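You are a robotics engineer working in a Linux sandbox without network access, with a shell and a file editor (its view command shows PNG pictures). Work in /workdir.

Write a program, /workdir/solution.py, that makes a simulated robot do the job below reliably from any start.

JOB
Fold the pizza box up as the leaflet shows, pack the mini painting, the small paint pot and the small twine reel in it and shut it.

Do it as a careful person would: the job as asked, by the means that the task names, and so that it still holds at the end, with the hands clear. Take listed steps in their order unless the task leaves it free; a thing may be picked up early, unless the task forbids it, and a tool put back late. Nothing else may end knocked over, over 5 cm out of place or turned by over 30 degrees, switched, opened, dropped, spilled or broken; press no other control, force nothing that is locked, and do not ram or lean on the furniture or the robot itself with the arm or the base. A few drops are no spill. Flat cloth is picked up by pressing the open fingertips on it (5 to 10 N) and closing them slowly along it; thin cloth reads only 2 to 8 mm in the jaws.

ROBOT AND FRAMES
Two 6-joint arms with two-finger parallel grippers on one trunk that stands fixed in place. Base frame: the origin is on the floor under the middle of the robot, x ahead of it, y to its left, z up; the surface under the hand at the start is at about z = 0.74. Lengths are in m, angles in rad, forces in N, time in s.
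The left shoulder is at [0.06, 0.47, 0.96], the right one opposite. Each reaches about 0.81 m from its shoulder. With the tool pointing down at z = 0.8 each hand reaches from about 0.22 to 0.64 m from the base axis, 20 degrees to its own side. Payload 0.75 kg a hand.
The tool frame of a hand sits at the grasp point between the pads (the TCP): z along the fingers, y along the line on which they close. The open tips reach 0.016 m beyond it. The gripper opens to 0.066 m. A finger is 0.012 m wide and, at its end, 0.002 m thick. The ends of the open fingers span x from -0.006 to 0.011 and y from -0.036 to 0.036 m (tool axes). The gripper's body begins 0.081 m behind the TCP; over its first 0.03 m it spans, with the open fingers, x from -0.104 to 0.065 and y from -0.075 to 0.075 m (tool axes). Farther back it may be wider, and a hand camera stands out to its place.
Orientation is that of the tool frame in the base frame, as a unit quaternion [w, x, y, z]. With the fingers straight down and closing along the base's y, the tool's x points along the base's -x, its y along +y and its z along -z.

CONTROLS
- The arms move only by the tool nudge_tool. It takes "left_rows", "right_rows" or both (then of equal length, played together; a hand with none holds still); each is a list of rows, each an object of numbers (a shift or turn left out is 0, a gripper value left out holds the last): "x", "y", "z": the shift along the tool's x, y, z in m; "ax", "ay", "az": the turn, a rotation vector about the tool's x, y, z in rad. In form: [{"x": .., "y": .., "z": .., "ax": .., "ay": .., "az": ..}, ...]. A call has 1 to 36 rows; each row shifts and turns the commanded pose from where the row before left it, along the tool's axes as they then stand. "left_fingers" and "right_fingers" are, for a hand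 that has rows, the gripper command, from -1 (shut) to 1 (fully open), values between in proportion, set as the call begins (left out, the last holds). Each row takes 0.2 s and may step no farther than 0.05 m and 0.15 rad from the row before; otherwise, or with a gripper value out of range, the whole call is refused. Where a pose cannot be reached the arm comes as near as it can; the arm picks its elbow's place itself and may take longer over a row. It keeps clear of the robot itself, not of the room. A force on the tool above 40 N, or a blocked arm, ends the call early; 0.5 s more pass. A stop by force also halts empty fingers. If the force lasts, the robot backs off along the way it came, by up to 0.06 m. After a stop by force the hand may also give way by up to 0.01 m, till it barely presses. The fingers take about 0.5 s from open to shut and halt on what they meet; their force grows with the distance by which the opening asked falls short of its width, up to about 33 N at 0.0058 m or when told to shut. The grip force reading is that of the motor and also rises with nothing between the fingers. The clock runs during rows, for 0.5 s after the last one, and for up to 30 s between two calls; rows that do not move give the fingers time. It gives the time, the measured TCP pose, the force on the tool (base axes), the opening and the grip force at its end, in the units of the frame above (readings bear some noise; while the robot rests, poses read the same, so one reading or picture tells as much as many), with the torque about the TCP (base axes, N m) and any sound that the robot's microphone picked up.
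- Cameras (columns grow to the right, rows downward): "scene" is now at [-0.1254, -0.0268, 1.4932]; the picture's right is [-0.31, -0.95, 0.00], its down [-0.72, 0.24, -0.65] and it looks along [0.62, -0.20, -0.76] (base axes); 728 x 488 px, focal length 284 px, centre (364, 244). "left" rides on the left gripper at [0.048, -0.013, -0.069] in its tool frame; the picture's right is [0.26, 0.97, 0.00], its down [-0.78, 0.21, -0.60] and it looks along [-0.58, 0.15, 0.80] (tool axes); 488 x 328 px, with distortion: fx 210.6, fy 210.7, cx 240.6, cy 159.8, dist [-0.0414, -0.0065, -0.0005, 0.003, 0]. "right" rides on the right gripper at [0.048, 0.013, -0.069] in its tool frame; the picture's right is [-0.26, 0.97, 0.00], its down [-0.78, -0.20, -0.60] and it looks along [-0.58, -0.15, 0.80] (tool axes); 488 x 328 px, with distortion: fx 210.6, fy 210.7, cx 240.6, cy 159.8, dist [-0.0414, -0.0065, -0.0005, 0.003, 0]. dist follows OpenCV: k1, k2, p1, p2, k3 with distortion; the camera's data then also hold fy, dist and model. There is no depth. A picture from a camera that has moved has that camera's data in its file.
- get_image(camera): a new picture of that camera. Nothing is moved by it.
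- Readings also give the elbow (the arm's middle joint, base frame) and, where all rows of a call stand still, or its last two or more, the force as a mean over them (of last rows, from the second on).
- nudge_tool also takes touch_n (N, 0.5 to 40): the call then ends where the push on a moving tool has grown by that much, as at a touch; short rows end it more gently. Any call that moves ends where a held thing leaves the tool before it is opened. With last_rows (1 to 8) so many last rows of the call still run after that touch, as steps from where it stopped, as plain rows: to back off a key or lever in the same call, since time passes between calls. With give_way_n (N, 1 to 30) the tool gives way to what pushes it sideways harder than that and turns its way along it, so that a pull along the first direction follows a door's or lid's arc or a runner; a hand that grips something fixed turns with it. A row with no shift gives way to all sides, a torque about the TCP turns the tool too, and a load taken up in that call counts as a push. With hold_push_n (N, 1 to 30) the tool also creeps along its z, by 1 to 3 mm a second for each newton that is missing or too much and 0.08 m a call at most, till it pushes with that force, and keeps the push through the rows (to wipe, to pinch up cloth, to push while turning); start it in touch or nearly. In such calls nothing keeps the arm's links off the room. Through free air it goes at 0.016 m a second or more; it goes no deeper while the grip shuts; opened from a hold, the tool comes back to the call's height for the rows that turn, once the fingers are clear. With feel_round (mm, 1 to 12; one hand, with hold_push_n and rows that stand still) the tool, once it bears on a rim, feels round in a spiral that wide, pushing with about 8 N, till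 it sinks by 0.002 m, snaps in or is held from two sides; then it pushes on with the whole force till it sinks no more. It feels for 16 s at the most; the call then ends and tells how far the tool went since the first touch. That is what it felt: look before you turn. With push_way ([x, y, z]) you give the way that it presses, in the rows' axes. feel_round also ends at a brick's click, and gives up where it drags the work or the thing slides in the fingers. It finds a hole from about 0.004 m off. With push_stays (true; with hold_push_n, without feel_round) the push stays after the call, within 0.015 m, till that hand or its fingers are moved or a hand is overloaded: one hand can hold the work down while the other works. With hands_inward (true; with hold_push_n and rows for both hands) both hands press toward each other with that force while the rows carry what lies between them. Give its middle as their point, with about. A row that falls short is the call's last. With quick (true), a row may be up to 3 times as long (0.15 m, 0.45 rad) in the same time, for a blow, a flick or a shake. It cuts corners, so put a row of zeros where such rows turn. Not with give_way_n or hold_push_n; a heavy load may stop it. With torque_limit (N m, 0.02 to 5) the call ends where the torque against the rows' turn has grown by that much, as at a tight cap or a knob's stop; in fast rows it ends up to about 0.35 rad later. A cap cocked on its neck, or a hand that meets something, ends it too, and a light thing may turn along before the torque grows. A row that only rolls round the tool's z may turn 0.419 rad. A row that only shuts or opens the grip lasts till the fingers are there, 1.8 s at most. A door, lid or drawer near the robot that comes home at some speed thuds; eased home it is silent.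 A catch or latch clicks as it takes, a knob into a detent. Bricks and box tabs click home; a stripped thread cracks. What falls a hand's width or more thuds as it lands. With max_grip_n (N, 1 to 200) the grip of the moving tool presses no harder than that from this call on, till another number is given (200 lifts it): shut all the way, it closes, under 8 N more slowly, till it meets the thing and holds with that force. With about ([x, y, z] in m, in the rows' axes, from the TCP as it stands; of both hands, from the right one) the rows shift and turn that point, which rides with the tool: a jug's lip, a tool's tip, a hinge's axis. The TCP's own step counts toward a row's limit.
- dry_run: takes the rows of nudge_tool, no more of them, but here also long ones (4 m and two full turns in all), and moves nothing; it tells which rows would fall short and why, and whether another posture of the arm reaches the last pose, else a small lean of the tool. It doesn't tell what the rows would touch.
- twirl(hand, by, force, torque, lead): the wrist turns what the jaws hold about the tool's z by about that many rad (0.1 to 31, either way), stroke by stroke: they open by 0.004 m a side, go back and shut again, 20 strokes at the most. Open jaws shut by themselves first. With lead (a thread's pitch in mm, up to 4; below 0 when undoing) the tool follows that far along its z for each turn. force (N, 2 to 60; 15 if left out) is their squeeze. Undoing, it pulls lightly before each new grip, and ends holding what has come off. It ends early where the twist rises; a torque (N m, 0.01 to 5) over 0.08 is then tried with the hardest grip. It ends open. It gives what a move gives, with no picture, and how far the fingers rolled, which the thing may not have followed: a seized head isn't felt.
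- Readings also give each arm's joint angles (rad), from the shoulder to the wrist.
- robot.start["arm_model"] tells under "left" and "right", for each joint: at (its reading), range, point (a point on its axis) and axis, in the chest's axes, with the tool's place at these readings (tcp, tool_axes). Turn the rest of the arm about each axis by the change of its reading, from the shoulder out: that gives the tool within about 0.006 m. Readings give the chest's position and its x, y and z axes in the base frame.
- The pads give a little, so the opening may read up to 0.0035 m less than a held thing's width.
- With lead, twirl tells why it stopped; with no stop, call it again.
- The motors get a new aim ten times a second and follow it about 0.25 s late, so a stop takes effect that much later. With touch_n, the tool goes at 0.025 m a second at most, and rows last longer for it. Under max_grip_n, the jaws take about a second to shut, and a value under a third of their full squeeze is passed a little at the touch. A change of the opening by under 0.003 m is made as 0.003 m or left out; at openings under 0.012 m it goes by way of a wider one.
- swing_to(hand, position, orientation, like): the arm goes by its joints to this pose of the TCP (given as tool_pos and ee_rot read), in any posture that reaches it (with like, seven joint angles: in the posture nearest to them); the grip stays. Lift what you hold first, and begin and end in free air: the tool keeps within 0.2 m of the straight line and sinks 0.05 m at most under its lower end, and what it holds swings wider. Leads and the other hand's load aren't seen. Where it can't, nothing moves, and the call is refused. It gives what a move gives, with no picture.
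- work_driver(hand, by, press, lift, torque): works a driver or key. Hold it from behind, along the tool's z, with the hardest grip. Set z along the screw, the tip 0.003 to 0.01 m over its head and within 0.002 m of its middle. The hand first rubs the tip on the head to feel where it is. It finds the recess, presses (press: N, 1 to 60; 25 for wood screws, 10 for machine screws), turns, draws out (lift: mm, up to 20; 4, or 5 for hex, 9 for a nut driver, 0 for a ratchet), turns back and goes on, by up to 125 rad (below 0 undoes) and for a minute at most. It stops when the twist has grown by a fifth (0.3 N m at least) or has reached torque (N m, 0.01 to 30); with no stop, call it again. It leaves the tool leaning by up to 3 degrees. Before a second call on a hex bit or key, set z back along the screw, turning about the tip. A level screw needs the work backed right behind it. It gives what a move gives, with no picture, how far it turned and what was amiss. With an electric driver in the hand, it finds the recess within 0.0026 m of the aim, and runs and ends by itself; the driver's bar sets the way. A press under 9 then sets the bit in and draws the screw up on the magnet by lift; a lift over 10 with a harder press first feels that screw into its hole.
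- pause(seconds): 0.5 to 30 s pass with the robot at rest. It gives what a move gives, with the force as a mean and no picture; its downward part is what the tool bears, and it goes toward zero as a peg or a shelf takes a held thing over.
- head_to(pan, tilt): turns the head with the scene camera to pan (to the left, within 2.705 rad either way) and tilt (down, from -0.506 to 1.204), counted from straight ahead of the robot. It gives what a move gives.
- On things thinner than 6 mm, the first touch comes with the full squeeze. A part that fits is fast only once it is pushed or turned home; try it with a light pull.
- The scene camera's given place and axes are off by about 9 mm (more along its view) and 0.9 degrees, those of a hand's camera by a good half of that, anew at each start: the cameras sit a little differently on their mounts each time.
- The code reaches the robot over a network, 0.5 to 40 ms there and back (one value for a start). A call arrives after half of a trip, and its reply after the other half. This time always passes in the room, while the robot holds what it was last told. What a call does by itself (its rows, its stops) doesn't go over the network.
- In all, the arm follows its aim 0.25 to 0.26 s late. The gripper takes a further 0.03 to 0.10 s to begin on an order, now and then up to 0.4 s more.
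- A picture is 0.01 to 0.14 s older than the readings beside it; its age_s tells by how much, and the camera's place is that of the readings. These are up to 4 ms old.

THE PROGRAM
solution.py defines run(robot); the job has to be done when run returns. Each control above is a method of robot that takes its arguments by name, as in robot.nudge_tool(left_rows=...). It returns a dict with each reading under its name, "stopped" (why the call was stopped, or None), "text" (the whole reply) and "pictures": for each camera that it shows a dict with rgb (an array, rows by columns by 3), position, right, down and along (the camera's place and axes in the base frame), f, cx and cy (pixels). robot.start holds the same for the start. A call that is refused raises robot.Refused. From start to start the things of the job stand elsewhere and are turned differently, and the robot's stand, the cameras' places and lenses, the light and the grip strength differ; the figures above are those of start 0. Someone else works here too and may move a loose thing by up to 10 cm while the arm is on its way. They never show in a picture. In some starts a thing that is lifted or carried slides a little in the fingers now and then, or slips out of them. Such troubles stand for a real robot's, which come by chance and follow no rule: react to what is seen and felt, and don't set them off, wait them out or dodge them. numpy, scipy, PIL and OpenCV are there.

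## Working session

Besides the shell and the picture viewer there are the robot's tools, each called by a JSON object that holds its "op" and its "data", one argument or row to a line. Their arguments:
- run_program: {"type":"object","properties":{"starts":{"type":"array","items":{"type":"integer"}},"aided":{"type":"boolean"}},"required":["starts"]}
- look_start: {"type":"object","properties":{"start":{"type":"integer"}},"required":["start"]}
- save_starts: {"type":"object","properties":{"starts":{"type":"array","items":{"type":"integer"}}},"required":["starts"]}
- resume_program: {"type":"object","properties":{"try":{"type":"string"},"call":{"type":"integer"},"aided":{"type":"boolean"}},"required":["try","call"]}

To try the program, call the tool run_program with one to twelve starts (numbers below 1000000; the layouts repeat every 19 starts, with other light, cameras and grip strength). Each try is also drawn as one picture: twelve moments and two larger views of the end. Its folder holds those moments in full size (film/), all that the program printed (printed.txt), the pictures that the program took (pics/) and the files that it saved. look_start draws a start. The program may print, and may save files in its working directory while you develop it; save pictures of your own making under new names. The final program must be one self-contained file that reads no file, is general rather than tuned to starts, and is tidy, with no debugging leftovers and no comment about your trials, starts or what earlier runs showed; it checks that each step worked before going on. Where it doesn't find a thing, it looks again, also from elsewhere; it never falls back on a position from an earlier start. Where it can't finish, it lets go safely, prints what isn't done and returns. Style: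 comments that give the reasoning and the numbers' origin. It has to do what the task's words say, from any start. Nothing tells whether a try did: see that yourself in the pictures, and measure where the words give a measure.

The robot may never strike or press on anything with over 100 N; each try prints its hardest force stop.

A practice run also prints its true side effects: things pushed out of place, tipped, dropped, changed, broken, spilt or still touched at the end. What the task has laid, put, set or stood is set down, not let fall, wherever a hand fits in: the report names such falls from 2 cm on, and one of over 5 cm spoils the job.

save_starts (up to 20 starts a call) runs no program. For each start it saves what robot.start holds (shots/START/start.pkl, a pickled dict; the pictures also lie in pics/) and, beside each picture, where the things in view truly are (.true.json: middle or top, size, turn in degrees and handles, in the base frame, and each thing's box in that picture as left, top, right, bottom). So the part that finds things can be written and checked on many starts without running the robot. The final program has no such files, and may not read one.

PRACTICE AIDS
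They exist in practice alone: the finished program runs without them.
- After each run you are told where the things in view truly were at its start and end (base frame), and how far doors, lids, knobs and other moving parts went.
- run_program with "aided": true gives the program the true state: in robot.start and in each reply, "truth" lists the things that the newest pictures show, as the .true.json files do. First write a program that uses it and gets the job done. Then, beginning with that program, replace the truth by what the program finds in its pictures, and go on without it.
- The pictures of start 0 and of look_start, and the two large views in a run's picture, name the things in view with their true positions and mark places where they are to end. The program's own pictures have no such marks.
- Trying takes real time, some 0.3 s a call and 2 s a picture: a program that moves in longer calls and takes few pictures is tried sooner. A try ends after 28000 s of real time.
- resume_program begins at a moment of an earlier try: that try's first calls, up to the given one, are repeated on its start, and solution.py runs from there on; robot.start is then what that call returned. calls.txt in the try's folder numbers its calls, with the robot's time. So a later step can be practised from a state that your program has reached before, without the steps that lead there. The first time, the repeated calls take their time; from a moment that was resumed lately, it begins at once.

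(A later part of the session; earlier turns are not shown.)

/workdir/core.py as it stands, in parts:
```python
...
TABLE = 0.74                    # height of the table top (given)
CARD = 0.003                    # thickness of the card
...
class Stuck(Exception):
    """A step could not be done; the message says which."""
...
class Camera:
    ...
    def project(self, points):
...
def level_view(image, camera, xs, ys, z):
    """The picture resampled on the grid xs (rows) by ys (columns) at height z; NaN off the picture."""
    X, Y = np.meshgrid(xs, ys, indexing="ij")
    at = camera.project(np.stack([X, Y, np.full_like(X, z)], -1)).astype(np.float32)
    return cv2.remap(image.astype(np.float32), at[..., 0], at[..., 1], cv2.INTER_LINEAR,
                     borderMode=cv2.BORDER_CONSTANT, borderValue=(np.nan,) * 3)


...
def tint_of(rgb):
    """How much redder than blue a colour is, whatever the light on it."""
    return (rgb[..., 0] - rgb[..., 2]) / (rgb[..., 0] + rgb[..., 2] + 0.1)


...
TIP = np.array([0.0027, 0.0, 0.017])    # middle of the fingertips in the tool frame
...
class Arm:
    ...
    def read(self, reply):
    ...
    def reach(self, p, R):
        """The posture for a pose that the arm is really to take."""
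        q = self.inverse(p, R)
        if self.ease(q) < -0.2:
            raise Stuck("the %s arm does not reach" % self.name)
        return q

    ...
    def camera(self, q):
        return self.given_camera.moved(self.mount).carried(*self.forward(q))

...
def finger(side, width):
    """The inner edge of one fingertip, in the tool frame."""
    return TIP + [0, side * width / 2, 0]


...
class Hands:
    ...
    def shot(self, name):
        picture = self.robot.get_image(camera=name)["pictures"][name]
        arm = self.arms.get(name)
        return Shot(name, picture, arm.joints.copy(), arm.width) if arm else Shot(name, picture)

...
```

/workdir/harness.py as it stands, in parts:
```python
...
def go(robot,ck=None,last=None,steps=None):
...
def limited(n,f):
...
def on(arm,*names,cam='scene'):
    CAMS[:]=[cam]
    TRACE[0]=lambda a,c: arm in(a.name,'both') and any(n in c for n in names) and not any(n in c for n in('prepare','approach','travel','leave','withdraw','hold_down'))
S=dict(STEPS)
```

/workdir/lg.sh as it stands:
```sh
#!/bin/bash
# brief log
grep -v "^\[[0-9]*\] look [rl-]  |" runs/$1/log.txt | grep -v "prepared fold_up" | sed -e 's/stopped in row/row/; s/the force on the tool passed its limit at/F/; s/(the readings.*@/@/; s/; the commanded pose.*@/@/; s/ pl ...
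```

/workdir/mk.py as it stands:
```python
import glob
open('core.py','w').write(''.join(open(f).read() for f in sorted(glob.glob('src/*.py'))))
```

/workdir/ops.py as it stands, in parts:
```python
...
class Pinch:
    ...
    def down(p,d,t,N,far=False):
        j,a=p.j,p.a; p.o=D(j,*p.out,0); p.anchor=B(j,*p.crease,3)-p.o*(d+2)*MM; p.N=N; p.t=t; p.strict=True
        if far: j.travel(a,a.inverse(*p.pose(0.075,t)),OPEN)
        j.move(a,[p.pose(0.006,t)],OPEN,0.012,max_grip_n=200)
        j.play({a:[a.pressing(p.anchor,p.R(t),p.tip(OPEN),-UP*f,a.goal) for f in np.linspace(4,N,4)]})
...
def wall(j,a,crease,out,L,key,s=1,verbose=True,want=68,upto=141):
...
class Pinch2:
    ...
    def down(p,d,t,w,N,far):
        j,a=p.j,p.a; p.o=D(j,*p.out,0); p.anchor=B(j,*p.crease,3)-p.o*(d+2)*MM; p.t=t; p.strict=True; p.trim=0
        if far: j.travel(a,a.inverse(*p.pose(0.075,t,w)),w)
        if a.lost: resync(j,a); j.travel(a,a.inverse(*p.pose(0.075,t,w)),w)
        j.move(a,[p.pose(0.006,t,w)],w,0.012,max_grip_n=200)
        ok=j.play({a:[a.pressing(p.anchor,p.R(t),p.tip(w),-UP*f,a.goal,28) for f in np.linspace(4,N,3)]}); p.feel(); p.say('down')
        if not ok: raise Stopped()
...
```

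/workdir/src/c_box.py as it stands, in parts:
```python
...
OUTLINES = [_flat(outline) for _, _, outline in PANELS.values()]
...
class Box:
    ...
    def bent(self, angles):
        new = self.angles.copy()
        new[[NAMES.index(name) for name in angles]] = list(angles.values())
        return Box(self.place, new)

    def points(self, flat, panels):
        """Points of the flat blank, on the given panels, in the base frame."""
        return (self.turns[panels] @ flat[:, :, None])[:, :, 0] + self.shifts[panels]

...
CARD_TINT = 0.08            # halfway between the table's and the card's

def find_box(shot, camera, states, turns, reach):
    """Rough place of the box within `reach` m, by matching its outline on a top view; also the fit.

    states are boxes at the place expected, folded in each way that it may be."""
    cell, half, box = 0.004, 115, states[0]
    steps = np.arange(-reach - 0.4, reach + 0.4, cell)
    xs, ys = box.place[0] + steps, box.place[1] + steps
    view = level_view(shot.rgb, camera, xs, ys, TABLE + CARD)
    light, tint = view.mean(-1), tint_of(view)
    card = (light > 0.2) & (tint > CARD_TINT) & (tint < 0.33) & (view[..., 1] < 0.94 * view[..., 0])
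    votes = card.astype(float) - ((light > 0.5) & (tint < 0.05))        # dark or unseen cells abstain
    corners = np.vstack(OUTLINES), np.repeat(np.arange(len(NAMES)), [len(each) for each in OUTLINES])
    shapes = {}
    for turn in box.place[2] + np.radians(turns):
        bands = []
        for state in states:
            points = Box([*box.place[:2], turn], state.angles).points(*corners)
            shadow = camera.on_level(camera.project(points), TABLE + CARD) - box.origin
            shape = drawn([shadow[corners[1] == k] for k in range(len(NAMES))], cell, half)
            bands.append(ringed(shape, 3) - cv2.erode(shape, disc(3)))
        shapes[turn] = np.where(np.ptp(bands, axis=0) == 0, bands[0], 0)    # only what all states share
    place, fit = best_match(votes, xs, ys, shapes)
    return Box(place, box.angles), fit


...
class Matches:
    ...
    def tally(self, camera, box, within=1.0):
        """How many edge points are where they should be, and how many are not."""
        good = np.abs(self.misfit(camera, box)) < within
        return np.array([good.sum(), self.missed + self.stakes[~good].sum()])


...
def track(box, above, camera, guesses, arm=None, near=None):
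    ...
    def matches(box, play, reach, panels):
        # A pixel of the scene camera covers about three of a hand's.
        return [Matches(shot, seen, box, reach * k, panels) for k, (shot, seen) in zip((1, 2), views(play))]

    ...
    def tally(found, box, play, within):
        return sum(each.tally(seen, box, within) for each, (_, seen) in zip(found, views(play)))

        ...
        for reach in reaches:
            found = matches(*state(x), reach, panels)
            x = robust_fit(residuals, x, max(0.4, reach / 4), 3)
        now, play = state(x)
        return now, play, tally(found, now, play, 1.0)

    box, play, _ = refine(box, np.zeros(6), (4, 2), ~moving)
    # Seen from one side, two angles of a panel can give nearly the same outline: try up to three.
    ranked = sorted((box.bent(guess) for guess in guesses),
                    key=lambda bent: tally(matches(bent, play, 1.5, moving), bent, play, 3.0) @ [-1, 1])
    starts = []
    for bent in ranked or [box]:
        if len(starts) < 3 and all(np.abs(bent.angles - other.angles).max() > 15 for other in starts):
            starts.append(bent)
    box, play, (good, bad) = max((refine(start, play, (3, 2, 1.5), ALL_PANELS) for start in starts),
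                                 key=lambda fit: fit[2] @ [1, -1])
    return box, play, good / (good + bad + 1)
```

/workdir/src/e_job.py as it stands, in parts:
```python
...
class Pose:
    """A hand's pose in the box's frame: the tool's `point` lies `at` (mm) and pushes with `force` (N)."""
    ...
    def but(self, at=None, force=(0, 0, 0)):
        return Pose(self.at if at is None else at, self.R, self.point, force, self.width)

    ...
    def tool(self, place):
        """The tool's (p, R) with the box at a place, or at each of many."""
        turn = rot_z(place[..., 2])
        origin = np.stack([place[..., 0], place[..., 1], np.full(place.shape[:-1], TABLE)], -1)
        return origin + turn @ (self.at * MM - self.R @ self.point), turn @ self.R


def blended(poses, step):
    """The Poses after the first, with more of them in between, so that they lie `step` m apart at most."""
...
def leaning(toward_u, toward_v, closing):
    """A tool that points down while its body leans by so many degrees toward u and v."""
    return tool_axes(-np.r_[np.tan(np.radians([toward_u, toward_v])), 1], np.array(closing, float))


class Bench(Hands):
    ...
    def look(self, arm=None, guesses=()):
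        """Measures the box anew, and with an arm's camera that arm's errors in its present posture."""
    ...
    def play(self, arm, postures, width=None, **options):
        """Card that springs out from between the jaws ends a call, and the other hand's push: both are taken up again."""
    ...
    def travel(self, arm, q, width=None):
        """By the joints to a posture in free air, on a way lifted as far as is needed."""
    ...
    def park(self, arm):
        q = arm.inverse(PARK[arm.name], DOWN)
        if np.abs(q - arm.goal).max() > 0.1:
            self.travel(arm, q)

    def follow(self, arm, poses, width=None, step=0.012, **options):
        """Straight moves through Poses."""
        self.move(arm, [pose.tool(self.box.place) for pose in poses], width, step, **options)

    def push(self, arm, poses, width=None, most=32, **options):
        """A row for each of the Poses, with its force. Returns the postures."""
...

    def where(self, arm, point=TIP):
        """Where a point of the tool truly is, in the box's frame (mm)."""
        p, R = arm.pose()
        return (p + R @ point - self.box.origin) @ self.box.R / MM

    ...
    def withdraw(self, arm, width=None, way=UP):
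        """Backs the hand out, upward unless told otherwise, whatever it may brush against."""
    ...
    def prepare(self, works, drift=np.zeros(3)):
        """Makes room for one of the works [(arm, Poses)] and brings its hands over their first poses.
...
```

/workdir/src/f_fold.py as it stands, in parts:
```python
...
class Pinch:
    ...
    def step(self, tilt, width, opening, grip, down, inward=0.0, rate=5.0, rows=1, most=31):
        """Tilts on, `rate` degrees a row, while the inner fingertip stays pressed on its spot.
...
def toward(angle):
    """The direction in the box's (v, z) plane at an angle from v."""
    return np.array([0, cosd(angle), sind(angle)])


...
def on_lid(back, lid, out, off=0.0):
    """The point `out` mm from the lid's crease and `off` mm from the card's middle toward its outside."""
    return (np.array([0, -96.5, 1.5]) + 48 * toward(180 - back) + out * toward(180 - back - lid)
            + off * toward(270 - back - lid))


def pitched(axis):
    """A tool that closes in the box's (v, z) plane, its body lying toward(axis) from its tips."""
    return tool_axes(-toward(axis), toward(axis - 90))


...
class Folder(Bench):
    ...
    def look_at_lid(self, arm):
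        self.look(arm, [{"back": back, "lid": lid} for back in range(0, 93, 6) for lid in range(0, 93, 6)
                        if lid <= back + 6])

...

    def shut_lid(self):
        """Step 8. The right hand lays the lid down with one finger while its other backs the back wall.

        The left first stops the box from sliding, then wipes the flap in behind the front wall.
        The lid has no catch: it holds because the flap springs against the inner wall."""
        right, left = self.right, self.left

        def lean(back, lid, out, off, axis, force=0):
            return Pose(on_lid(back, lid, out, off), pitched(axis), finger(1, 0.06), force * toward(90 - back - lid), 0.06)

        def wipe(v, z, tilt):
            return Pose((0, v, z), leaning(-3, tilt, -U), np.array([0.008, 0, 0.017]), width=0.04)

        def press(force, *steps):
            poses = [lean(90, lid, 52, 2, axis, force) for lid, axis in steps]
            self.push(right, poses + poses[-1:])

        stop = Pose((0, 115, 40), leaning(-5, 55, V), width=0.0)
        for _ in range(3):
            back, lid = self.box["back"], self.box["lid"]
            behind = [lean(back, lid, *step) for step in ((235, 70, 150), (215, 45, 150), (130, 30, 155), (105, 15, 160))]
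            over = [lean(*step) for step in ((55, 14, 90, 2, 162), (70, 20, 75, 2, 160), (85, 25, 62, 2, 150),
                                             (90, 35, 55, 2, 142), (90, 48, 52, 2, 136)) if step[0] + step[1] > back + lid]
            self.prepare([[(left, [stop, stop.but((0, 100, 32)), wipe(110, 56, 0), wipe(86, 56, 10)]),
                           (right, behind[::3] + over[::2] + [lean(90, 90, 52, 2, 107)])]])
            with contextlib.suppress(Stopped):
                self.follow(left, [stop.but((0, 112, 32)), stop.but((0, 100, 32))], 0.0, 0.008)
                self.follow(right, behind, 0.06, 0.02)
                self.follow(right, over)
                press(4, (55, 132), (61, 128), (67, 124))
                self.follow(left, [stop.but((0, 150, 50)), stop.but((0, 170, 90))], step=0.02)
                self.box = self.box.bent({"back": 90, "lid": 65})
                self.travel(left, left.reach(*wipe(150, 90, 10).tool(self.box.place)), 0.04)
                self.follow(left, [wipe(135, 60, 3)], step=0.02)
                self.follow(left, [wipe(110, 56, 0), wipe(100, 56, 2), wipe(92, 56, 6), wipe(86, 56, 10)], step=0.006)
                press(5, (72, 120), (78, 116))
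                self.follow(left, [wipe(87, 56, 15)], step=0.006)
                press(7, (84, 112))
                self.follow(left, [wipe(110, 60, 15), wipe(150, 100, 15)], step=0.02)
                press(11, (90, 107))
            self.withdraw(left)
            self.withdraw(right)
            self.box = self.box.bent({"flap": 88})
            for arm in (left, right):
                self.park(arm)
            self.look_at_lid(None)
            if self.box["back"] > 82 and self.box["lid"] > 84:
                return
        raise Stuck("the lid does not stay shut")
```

View /workdir/runs/096_start18/film.png

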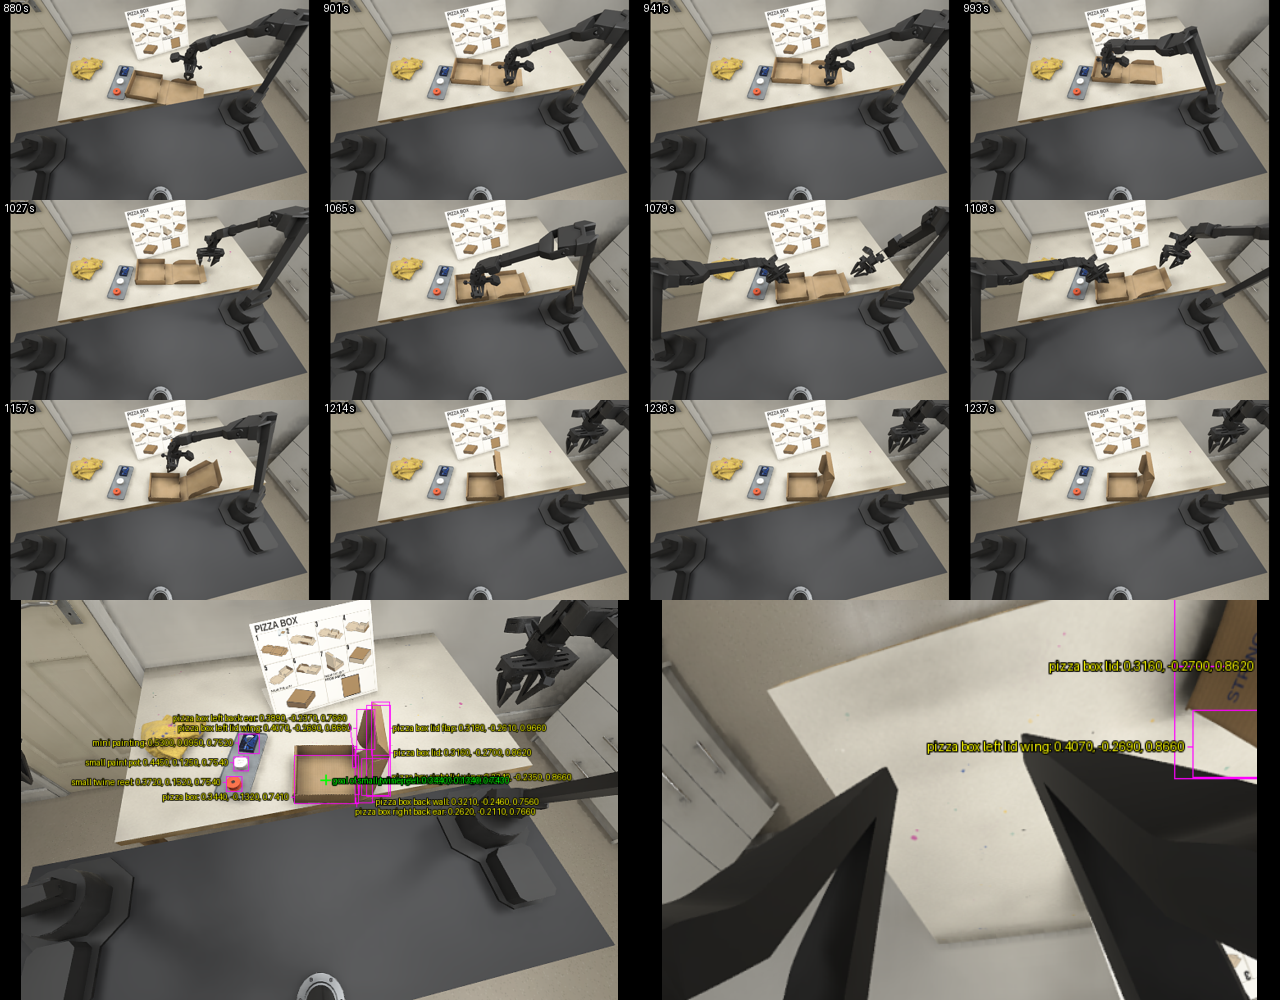

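```bash
cd /workdir; tail -2 runs/096_start18/calls.txt; cat > solution.py <<'EOF'
import sys; sys.path.insert(0,'/workdir')
from harness import *
def run(robot):
    on('both','shut_lid')
    go(robot,steps=[('back',None),('lid',limited(1,S['lid']))])
EOF
```

```text
819 1236.6 s get_image
820 1237.0 s get_image
```

{"op": "resume_program", "data": {
  "try": "096_start18",
  "call": 773,
  "aided": true
}}

```text
start 18: the program ran to its end; ended at 1215 s after 51 calls; force stops 0; side effects: none; picture: runs/097_start18/film.png
truly, at the start (base frame, m): pizza box middle [0.5, -0.242, 0.741], turned 178.0 degrees; mini painting middle [0.53, 0.095, 0.752], turned -110.0 degrees; pizza box inside top [0.5, -0.244, 0.743], turned 178.0 degrees; small paint pot middle [0.445, 0.125, 0.754], turned -110.0 degrees; small twine reel middle [0.372, 0.152, 0.754], turned -110.0 degrees; pizza box right side middle [0.384, -0.237, 0.741], turned to 0.0 degrees (shut 90.0, open 0.0); pizza box right front ear middle [0.39, -0.115, 0.741], turned to -0.0 degrees (shut 90.0, open 0.0); pizza box front wall middle [0.505, -0.121, 0.741], turned to -0.0 degrees (shut 90.0, open 0.0); pizza box right back ear middle [0.38, -0.357, 0.741], turned to 0.0 degrees (shut 90.0, open 0.0); pizza box wall top middle [0.506, -0.094, 0.741], turned to -0.0 degrees (shut 90.0, open 0.0); pizza box back wall middle [0.495, -0.363, 0.741], turned to -0.0 degrees (shut 90.0, open 0.0); pizza box inner wall middle [0.507, -0.067, 0.741], turned to 0.0 degrees (shut 90.0, open 0.0); kit tray middle [0.454, 0.122, 0.745], turned -110.0 degrees; pizza box left side middle [0.615, -0.247, 0.741], turned to 0.0 degrees (shut 90.0, open 0.0); pizza box left front ear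 middle [0.62, -0.124, 0.741], turned to -0.0 degrees (shut 90.0, open 0.0); pizza box left back ear middle [0.61, -0.367, 0.741], turned to 0.0 degrees (shut 90.0, open 0.0)
truly, at the end (base frame, m): pizza box middle [0.345, -0.136, 0.741], turned 168.0 degrees; mini painting middle [0.53, 0.095, 0.752], turned -110.0 degrees; pizza box inside top [0.345, -0.137, 0.743], turned 168.0 degrees; small paint pot middle [0.445, 0.125, 0.754], turned -110.0 degrees; small twine reel middle [0.372, 0.152, 0.754], turned -110.0 degrees; pizza box lid middle [0.324, -0.241, 0.869], turned to 50.1 degrees (shut 90.0, open 0.0); pizza box lid flap middle [0.331, -0.207, 0.97], turned to 41.0 degrees (shut 90.0, open 0.0); pizza box left lid wing middle [0.414, -0.24, 0.868], turned to 86.4 degrees (shut 90.0, open 0.0); pizza box right lid wing middle [0.242, -0.205, 0.868], turned to 88.5 degrees (shut 90.0, open 0.0); pizza box back wall middle [0.323, -0.245, 0.76], turned to 51.7 degrees (shut 90.0, open 0.0); pizza box left back ear middle [0.39, -0.241, 0.766], turned to 88.5 degrees (shut 90.0, open 0.0); pizza box right back ear middle [0.263, -0.214, 0.766], turned to 88.8 degrees (shut 90.0, open 0.0)
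truly, parts that move: pizza box right side turns from 90 (shut) to 0 (open) degrees: 0 at the start, 0 to 88.9 on the way, 88.9 at the end; pizza box right front ear turns from 90 (shut) to 0 (open) degrees: -0 at the start, -0 to -0 on the way, -0 at the end; pizza box front wall turns from 90 (shut) to 0 (open) degrees: -0 at the start, -0 to 89.5 on the way, 89.5 at the end; pizza box right back ear turns from 90 (shut) to 0 (open) degrees: 0 at the start, 0 to 93.3 on the way, 88.8 at the end; pizza box wall top turns from 90 (shut) to 0 (open) degrees: -0 at the start, -0 to 80.2 on the way, 80.2 at the end; pizza box back wall turns from 90 (shut) to 0 (open) degrees: -0 at the start, -0.1 to 90.7 on the way, 51.7 at the end; pizza box inner wall turns from 90 (shut) to 0 (open) degrees: 0 at the start, 0 to 99 on the way, 98.8 at the end; pizza box left side turns from 90 (shut) to 0 (open) degrees: 0 at the start, 0 to 88.9 on the way, 88.9 at the end
FAILED in lid Stuck('enough') 
[824] end fS=89 nS=89 fFE=90 fBE=88 nBE=89 F=90 T=80 I=99 B=52 L=50 fW=86 nW=88 P=41 [ 345. -136.  -12.]
```

```bash
cd /workdir; ./lg.sh 097_start18 220 | head -90
```

```text
from 096_start18/ck_back
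[773] shift clamp [91.6 0. 28. ] from [355. -62. -4.] to [ 336. -160. -12.]
[784] look - fBE=98(+6) | at [ 339. -154. -13.] share 0.82
[787] look l fBE=96(+4) | at [ 339. -154. -13.] share 0.86
[792] look r fBE=98(+6) | at [ 339. -154. -13.] share 0.81
[793] prepared shut_lid: 0 rooms [10.7] box 11.6
 [794] shut_lid:1763 l [ 0. 101. 32.] [ 0. 101. 32.] miss [ 0. 1. -0.] w0 F [-6. 4. 4.] g25 | box [-3. 0. -0.] z0
 [796] shut_lid:1764 r [ 2. -222. 90.] [ 2. -243. 34.] miss [ 2. -1. -1.] w60 F [-3. -0. 4.] g0 | box [-3. 0. -0.] z0
 [798] shut_lid:1765 r [ 2. -60. 87.] [ 3. -101. 44.] miss [ 2. -0. 1.] w60 F [-1. -2. -1.] g1 | B=90.6 L=43.2 box [-3. 1. -0.] z0
 [800] press:1752 r [ 1. -51. 71.] [ 0. -101. 37.] miss [ 0. -2. -1.] w60 F [ 0. -1. -2.] g0 | L=64.6 fW=86.9 box [-3. 1. -0.] z0
 [802] shut_lid:1767 l [ -0. 171. 88.] [ -0. 171. 88.] miss [-0. 1. -2.] w0 F [ 6. -4. -5.] g26 | box [-3. 2. -0.] z0
 [805] shut_lid:1770 l [-21. 143. 59.] [ 19. 143. 61.] miss [-1. 3. 0.] w40 F [-8. 8. -0.] g0 | L=63.2 box [-3. 3. -0.] z0
 [807] shut_lid:1771 l [-12. 103. 50.] [ 27. 104. 52.] miss [ 8. 12. -4.] w40 F [12. -9. -2.] g0 | L=62.5 P=78.8 box [-2. 3. -0.] z0
 [809] press:1752 r [ 2. -46. 63.] [ 1. -101. 36.] miss [ 1. -1. 0.] w60 F [-4. -7. 13.] g1 | L=74.8 P=87.3 box [-2. 3. -0.] z0
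 [811] shut_lid:1773 l [-13. 102. 50.] [ 26. 103. 52.] miss [ 7. 11. -4.] w40 F [13. -9. -4.] g0 | P=86.2 box [-2. 3. -0.] z0
 [813] press:1752 r [ 2. -46. 61.] [ 2. -101. 39.] miss [ 2. -1. 4.] w60 F [ -7. -10. 18.] g1 | L=76.3 P=87.5 box [-2. 3. -0.] z0
 [815] shut_lid:1775 l [-22. 154. 96.] [ 18. 155. 98.] miss [-2. -1. -2.] w40 F [ 9. -8. -4.] g0 | L=83.6 P=52.8 box [-4. 1. -0.] z0
 [817] press:1752 r [ -1. -47. 52.] [ -1. -105. 35.] miss [-1. -3. 1.] w60 F [-5. -6. 16.] g1 | L=86.7 P=32.5 box [-4. 1. -0.] z0
[823] look - nS=84(-5) fBE=98(+10)!! nBE=94(+5) F=93(+3) T=75(-5) B=82(+30)!! L=96(+46)!! P=88(+47)!! | at [ 350. -133. -11.] share 0.66
FAILED in lid Stuck('enough') 
[824] end fS=89 nS=89 fFE=90 fBE=88 nBE=89 F=90 T=80 I=99 B=52 L=50 fW=86 nW=88 P=41 [ 345. -136. -12.]
```

View /workdir/runs/097_start18/sheet.png

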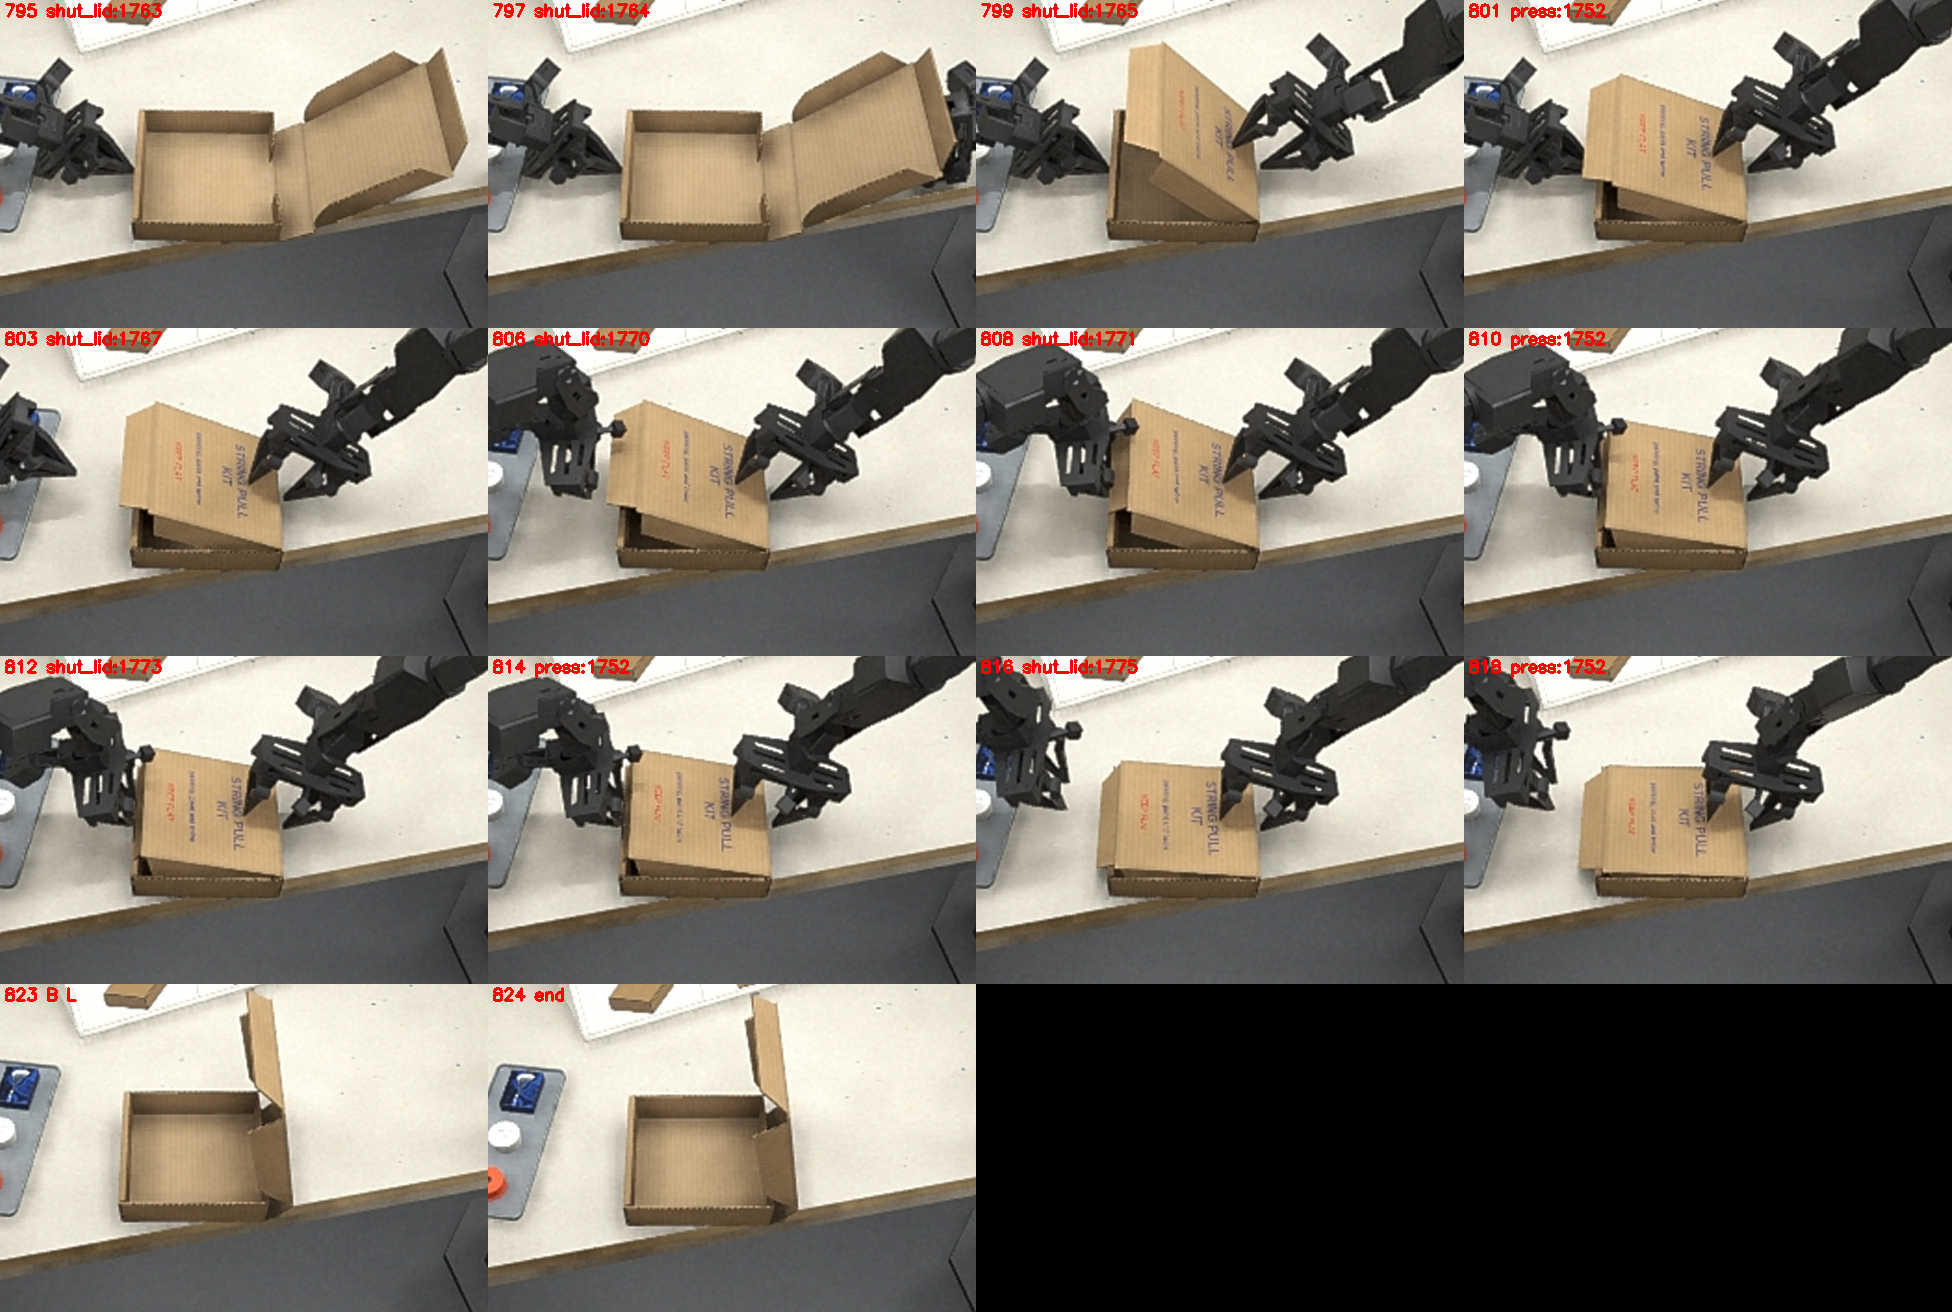

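```bash
cd /workdir; grep -n "def shut\|def lid\|def close_lid\|def tuck" -A60 dev.py ops.py 2>/dev/null | head -150; ls old | head -50
```

```text
ops.py:273:def lid_point(Bk,L,r,off=0):
ops.py-274-    """(v,z) of the lid's mid-plane r from its hinge; off: toward its outside"""
ops.py-275-    return np.array([-96.5,1.5])+48*dr(180-Bk)+r*dr(180-Bk-L)+off*dr(270-Bk-L)
ops.py-276-def pitched(j,axis,closing):
ops.py-277-    """axis: direction (deg in the v,z plane) from the tip to the hand's body"""
ops.py-278-    return tool_axes(-D(j,0,*dr(axis)),D(j,*closing))
ops.py-279-def lift_lid(j,a,P,to=50):
ops.py-280-    def pose(Bk,h=20):
ops.py-281-        L=Bk*0.2; Bk-=L; f=180-Bk-L-P
ops.py-282-        v,z=lid_point(Bk,L,183)+h*dr(f); ax=f+min(14,(Bk+L)*0.3)
ops.py-283-        return at(j,(0,v,z),pitched(j,ax,(0,*dr(ax-90))))
ops.py-284-    go_over(j,a,pose(0,70),0.04); j.move(a,[pose(0,70),pose(0)],step=0.012); j.grip(a,0,max_grip_n=15); print('w',a.width)
ops.py-285-    j.move(a,[pose(b) for b in np.arange(5,to+1,5)],step=0.02); print('lifted',angs(j,'BLP'))
ops.py-286-    j.move(a,[pose(b) for b in np.arange(to-5,to*0.4,-5)],step=0.02)
ops.py-287-    j.grip(a,0.04,max_grip_n=200); j.move(a,[pose(to*0.4,75)]); print('rest',angs(j,'BLP'))
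ops.py-288-def sweep(j,a,path,s,tag):
ops.py-289-    poses=[at(j,(0,*lid_point(Bk,L,r,off)),pitched(j,ax,(s,0,0))) for Bk,L,r,off,ax in path]
ops.py-290-    j.move(a,poses,step=0.012); print(tag,path[-1],angs(j,['B','L','P','fW','nW']),j.robot.fresh.get('pizza box',{}).get('centre'),j.robot.fresh.get('pizza box',{}).get('tilt'),np.round(j.robot.last['right_contact_force']))
ops.py-291-def stop_front(j,l,w=0.012,lean=40,N=9):
ops.py-292-    R=tool(j,(-5,lean),(0,1,0)); pt=TIP-[0,w/2,0]
ops.py-293-    go_over(j,l,at(j,(0,96,52),R,w,-1),w); j.move(l,[at(j,(0,95,58),R,w,-1),at(j,(0,90,55),R,w,-1)],step=0.008)
ops.py-294-    j.play({l:[l.pressing(B(j,0,90,52),R,pt,-UP*f,l.goal) for f in (3,N,N)]}); print('stop',tips(j,l))
ops.py-295-def lift_lid(j,a,P,to=58):
ops.py-296-    def pose(Bk,h=20):
ops.py-297-        f=180-Bk-P
ops.py-298-        v,z=lid_point(Bk,0,183+min(4,Bk*0.15))+h*dr(f); ax=f+min(12,Bk*0.3)
ops.py-299-        return at(j,(0,v,z),pitched(j,ax,(0,*dr(ax-90))))
ops.py-300-    go_over(j,a,pose(0,70),0.04); j.move(a,[pose(0,70),pose(0)],step=0.012); j.grip(a,0,max_grip_n=20); print('w',a.width)
ops.py-301-    j.move(a,[pose(b) for b in np.linspace(5,to,11)],step=0.02); print('lifted',angs(j,'BLP'))
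ops.py-302-    j.move(a,[pose(b) for b in np.linspace(to-5,18,7)],step=0.02)
ops.py-303-    j.grip(a,0.04,max_grip_n=200); j.move(a,[pose(18,75)]); print('rest',angs(j,'BLP'))
ops.py-304-def fork(j,a,path,w,tag,step=0.012):
ops.py-305-    poses=[at(j,(0,*lid_point(Bk,L,r,off)),pitched(j,ax,(0,*dr(ax-90))),w,-1) for Bk,L,r,off,ax in path]
ops.py-306-    j.move(a,poses,w,step=step); print(tag,path[-1],angs(j,['B','L','P','fW','nW']),j.robot.fresh.get('pizza box',{}).get('centre'),j.robot.fresh.get('pizza box',{}).get('tilt'),np.round(j.robot.last['right_contact_force']))
ops.py-307-def lean_on(j,a,path,w,tag,step=0.012,N=0):
ops.py-308-    """front fingertip on the lid"""
ops.py-309-    if N:
ops.py-310-        qs=[]; q=a.goal
ops.py-311-        for Bk,L,r,off,ax in path:
ops.py-312-            qs.append(a.pressing(B(j,0,*lid_point(Bk,L,r,off)),pitched(j,ax,(0,*dr(ax-90))),TIP+[0,w/2,0],D(j,0,*(N*dr(90-Bk-L))),q)); q=qs[-1][0]
ops.py-313-        j.play({a:qs+qs[-1:]})
ops.py-314-    else:
ops.py-315-        poses=[at(j,(0,*lid_point(Bk,L,r,off)),pitched(j,ax,(0,*dr(ax-90))),w,1) for Bk,L,r,off,ax in path]
ops.py-316-        j.move(a,poses,w,step=step)
ops.py-317-    say(j,tag); print('     ',tips(j,a),np.round(j.robot.last['right_contact_force']))
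ops.py-318-def say(j,tag): print(tag,angs(j,['B','L','P','fW','nW']),j.robot.truth.get('pizza box',{}).get('centre'),j.robot.truth.get('pizza box',{}).get('tilt'))
core.py
harness.py
ops.py
src1
```

```bash
cd /workdir; python3 - <<'EOF'
s=open('src/e_job.py').read()
s=s.replace('''    def where(self, arm, point=TIP):''','''    def insist(self, arm, poses):
        """Pushes through the Poses, and leans on harder by what the soft joints then fall short of the last."""
        q, strain = self.push(arm, poses + poses[-1:])[-1]
        for _ in range(3):
            if np.linalg.norm(self.where(arm, poses[-1].point) - poses[-1].at) < 2 or arm.force > 27:
                break
            strain = strain + 0.8 * (q - arm.joints - arm.offsets)
            self.play(arm, [(q, strain)] * 2)

    def where(self, arm, point=TIP):''')
open('src/e_job.py','w').write(s)

s=open('src/f_fold.py').read()
a=s.index('    def shut_lid(self):')
s=s[:a]+'''    def shut_lid(self):
        """Step 8. The right hand lays the lid down with one finger while its other backs the back wall.

        The left first stops the box from sliding, then wipes the flap in behind the front wall.
        The lid has no catch: it holds because the flap springs against the inner wall."""
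        right, left = self.right, self.left

        def lean(back, lid, out, off, axis, force=0):
            return Pose(on_lid(back, lid, out, off), pitched(axis), finger(1, 0.06), force * toward(90 - back - lid), 0.06)

        def press(force, *lids):
            return [lean(90, lid, 52, 2, 170 - 0.7 * lid, force) for lid in lids]

        def wipe(v, z, tilt, inward=0, down=0):
            """The fingertips' narrow sides; tilted by 11 degrees these stand upright."""
            return Pose((0, v, z), leaning(-3, tilt, -U), np.array([0.008, 0, 0.017]), (0, -inward, -down), 0.04)

        stop = Pose((0, 115, 40), leaning(-5, 55, V), width=0.0)
        # The flap's edge passes the wall's top when the lid is at 77 degrees, and by then has to hang straight down.
        flap_in = [wipe(135, 74, 5), wipe(110, 74, 5, 3), wipe(95, 74, 10, 5), wipe(80, 74, 18, 7)]
        flap_down = [flap_in[-1], wipe(82, 58, 24, 8, 3)]
        for _ in range(3):
            back, lid = self.box["back"], self.box["lid"]
            behind = [lean(back, lid, *step) for step in ((235, 70, 150), (215, 45, 150), (130, 30, 155), (105, 15, 160))]
            over = [lean(*step) for step in ((55, 14, 90, 2, 162), (70, 20, 75, 2, 160), (85, 25, 62, 2, 150),
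                                             (90, 35, 55, 2, 142), (90, 48, 52, 2, 136)) if step[0] + step[1] > back + lid]
            self.prepare([[(left, [stop, stop.but((0, 100, 32)), flap_in[1], flap_down[1]]),
                           (right, behind[::3] + over[::2] + press(0, 90))]])
            with contextlib.suppress(Stopped):
                self.follow(left, [stop.but((0, 112, 32)), stop.but((0, 100, 32))], 0.0, 0.008)
                self.follow(right, behind, 0.06, 0.02)
                self.follow(right, over)
                self.insist(right, press(4, 55, 61, 67, 71))
                self.follow(left, [stop.but((0, 150, 50)), stop.but((0, 170, 90))], step=0.02)
                self.box = self.box.bent({"back": 90, "lid": 70})
                self.travel(left, left.reach(*wipe(150, 90, 10).tool(self.box.place)), 0.04)
                self.follow(left, flap_in[:1], step=0.02)
                self.insist(left, blended(flap_in, 0.006))
                self.insist(right, press(9, 73, 76))
                self.insist(left, blended(flap_down, 0.005))
                self.insist(right, press(11, 79, 82))
                self.follow(left, [wipe(110, 66, 20), wipe(120, 100, 15)])
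                self.insist(right, press(11, 86, 90))
                self.follow(left, [wipe(55, 100, 15), wipe(55, 60, 15)])
                self.push(left, [wipe(55, 49, 15, 0, down) for down in (4, 8, 8)])
            self.withdraw(left)
            self.withdraw(right)
            for arm in (left, right):
                self.park(arm)
            self.look_at_lid(None)
            if self.box["back"] > 82 and self.box["lid"] > 84:
                return
        raise Stuck("the lid does not stay shut")
'''
s=s.replace('''        self.look(arm, [{"back": back, "lid": lid} for back in range(0, 93, 6) for lid in range(0, 93, 6)
                        if lid <= back + 6])''','''        self.look(arm, [{"back": back, "lid": lid, "flap": 88 if back + lid > 165 else min(self.box["flap"], 60)}
                        for back in range(0, 93, 6) for lid in range(0, 93, 6) if lid <= back + 6])''')
open('src/f_fold.py','w').write(s)

s=open('src/c_box.py').read()
s=s.replace('''def find_box(shot, camera, states, turns, reach):''','''def card_votes(rgb):
    """1 where a picture shows card and -1 where it shows something else; dark or unseen spots abstain."""
    light, tint = rgb.mean(-1), tint_of(rgb)
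    card = (light > 0.2) & (tint > CARD_TINT) & (tint < 0.33) & (rgb[..., 1] < 0.94 * rgb[..., 0])
    return card.astype(float) - ((light > 0.5) & (tint < 0.05))


def covered(votes, camera, box):
    """The sum of the votes in the box's silhouette."""
    mask = np.zeros(votes.shape, np.uint8)
    for k, outline in enumerate(OUTLINES):
        corners = camera.project(box.points(outline, [k] * len(outline)))
        cv2.fillPoly(mask, [np.round(corners * 16).astype(np.int32)], 1, shift=4)
    return votes[mask > 0].sum()


def find_box(shot, camera, states, turns, reach):''')
s=s.replace('''    view = level_view(shot.rgb, camera, xs, ys, TABLE + CARD)
    light, tint = view.mean(-1), tint_of(view)
    card = (light > 0.2) & (tint > CARD_TINT) & (tint < 0.33) & (view[..., 1] < 0.94 * view[..., 0])
    votes = card.astype(float) - ((light > 0.5) & (tint < 0.05))        # dark or unseen cells abstain
''','''    votes = card_votes(level_view(shot.rgb, camera, xs, ys, TABLE + CARD))
''')
s=s.replace('''    ranked = sorted((box.bent(guess) for guess in guesses),
                    key=lambda bent: tally(matches(bent, play, 1.5, moving), bent, play, 3.0) @ [-1, 1])
''','''    # Edges that are found say nothing of card that is left unexplained: 8 px of that count as one edge point.
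    votes = card_votes(above.rgb) / 8
    ranked = sorted((box.bent(guess) for guess in guesses), reverse=True, key=lambda bent: (
        tally(matches(bent, play, 1.5, moving), bent, play, 3.0) @ [1, -1] + covered(votes, camera, bent)))
''')
s=s.replace('''key=lambda fit: fit[2] @ [1, -1])''','''key=lambda fit: fit[2] @ [1, -1] + covered(votes, camera, fit[0]))''')
open('src/c_box.py','w').write(s)
EOF
python3 mk.py; cat tk.py | head -40
```

```text
import glob,pickle,numpy as np
from core import *
np.set_printoptions(precision=3,suppress=True,linewidth=200)
n,d=pickle.load(open('runs/008_start12/ck_cal.pkl','rb'))
L=np.vstack([np.atleast_2d(np.loadtxt(f)) for f in glob.glob('runs/*/log.txt')]);print(L.shape)
for lam in (0,0.02,0.05,0.1,0.2,0.3,0.5,1,2):
  A=[];Y=[]
  for r in L:
    a=d['arms']['right' if r[0]>0 else 'left']; aim,q,F,T=r[1:7],r[7:13],r[13:16],r[16:19]
    p,R,ax,pv=a.frames(q); J=a.jacobian(q)
    out=np.hypot(*(np.array([pv[2],pv[3],p])-a.shoulder)[:,:2].T)
    W=np.diag([1,1,1,lam,lam,lam])
    P=-np.linalg.pinv(W@J.T)@W
    dq=aim-q
    A.append(np.column_stack([P*dq,P[:,1]*(out@[6.9,7.8,3.4]),P[:,2],P[:,4]]));Y.append(F)
  A=np.vstack(A);Y=np.concatenate(Y);c=np.linalg.lstsq(A,Y,rcond=None)[0];print(lam,c,np.std(A@c-Y))
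```

{"op": "resume_program", "data": {
  "try": "096_start18",
  "call": 773,
  "aided": true
}}

```text
start 18: the program ran to its end; ended at 1237 s after 81 calls; force stops 0; side effects: none; picture: runs/098_start18/film.png
truly, at the start (base frame, m): pizza box middle [0.5, -0.242, 0.741], turned 178.0 degrees; mini painting middle [0.53, 0.095, 0.752], turned -110.0 degrees; pizza box inside top [0.5, -0.244, 0.743], turned 178.0 degrees; small paint pot middle [0.445, 0.125, 0.754], turned -110.0 degrees; small twine reel middle [0.372, 0.152, 0.754], turned -110.0 degrees; pizza box right side middle [0.384, -0.237, 0.741], turned to 0.0 degrees (shut 90.0, open 0.0); pizza box right front ear middle [0.39, -0.115, 0.741], turned to -0.0 degrees (shut 90.0, open 0.0); pizza box front wall middle [0.505, -0.121, 0.741], turned to -0.0 degrees (shut 90.0, open 0.0); pizza box right back ear middle [0.38, -0.357, 0.741], turned to 0.0 degrees (shut 90.0, open 0.0); pizza box wall top middle [0.506, -0.094, 0.741], turned to -0.0 degrees (shut 90.0, open 0.0); pizza box back wall middle [0.495, -0.363, 0.741], turned to -0.0 degrees (shut 90.0, open 0.0); pizza box inner wall middle [0.507, -0.067, 0.741], turned to 0.0 degrees (shut 90.0, open 0.0); kit tray middle [0.454, 0.122, 0.745], turned -110.0 degrees; pizza box left side middle [0.615, -0.247, 0.741], turned to 0.0 degrees (shut 90.0, open 0.0); pizza box left front ear middle [0.62, -0.124, 0.741], turned to -0.0 degrees (shut 90.0, open 0.0); pizza box left back ear middle [0.61, -0.367, 0.741], turned to 0.0 degrees (shut 90.0, open 0.0)
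truly, at the end (base frame, m): pizza box middle [0.329, -0.157, 0.741], turned 174.0 degrees; mini painting middle [0.53, 0.095, 0.752], turned -110.0 degrees; pizza box inside top [0.329, -0.158, 0.743], turned 174.0 degrees; small paint pot middle [0.445, 0.125, 0.754], turned -110.0 degrees; small twine reel middle [0.372, 0.152, 0.754], turned -110.0 degrees; pizza box back wall middle [0.319, -0.254, 0.766], turned to 87.5 degrees (shut 90.0, open 0.0); pizza box right back ear middle [0.255, -0.243, 0.766], turned to 89.6 degrees (shut 90.0, open 0.0); pizza box left back ear middle [0.384, -0.256, 0.766], turned to 89.5 degrees (shut 90.0, open 0.0)
truly, parts that move: pizza box right side turns from 90 (shut) to 0 (open) degrees: 0 at the start, 0 to 89.6 on the way, 89.6 at the end; pizza box right front ear turns from 90 (shut) to 0 (open) degrees: -0 at the start, -0 to 89.6 on the way, 89.6 at the end; pizza box front wall turns from 90 (shut) to 0 (open) degrees: -0 at the start, -0 to 89.5 on the way, 89.5 at the end; pizza box right back ear turns from 90 (shut) to 0 (open) degrees: 0 at the start, 0 to 93.1 on the way, 89.6 at the end; pizza box wall top turns from 90 (shut) to 0 (open) degrees: -0 at the start, -0 to 80.2 on the way, 80.2 at the end; pizza box back wall turns from 90 (shut) to 0 (open) degrees: -0 at the start, -0 to 90.6 on the way, 87.5 at the end; pizza box inner wall turns from 90 (shut) to 0 (open) degrees: 0 at the start, 0 to 98.9 on the way, 98.9 at the end; pizza box left side turns from 90 (shut) to 0 (open) degrees: 0 at the start, 0 to 89.6 on the way, 89.6 at the end
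FAILED in lid Stuck('the box is not as it should look') 
[854] end fS=90 nS=90 nFE=90 fBE=90 nBE=90 F=90 T=80 I=99 B=88 L=95 fW=88 nW=88 P=85 [ 329. -157.   -6.]
```

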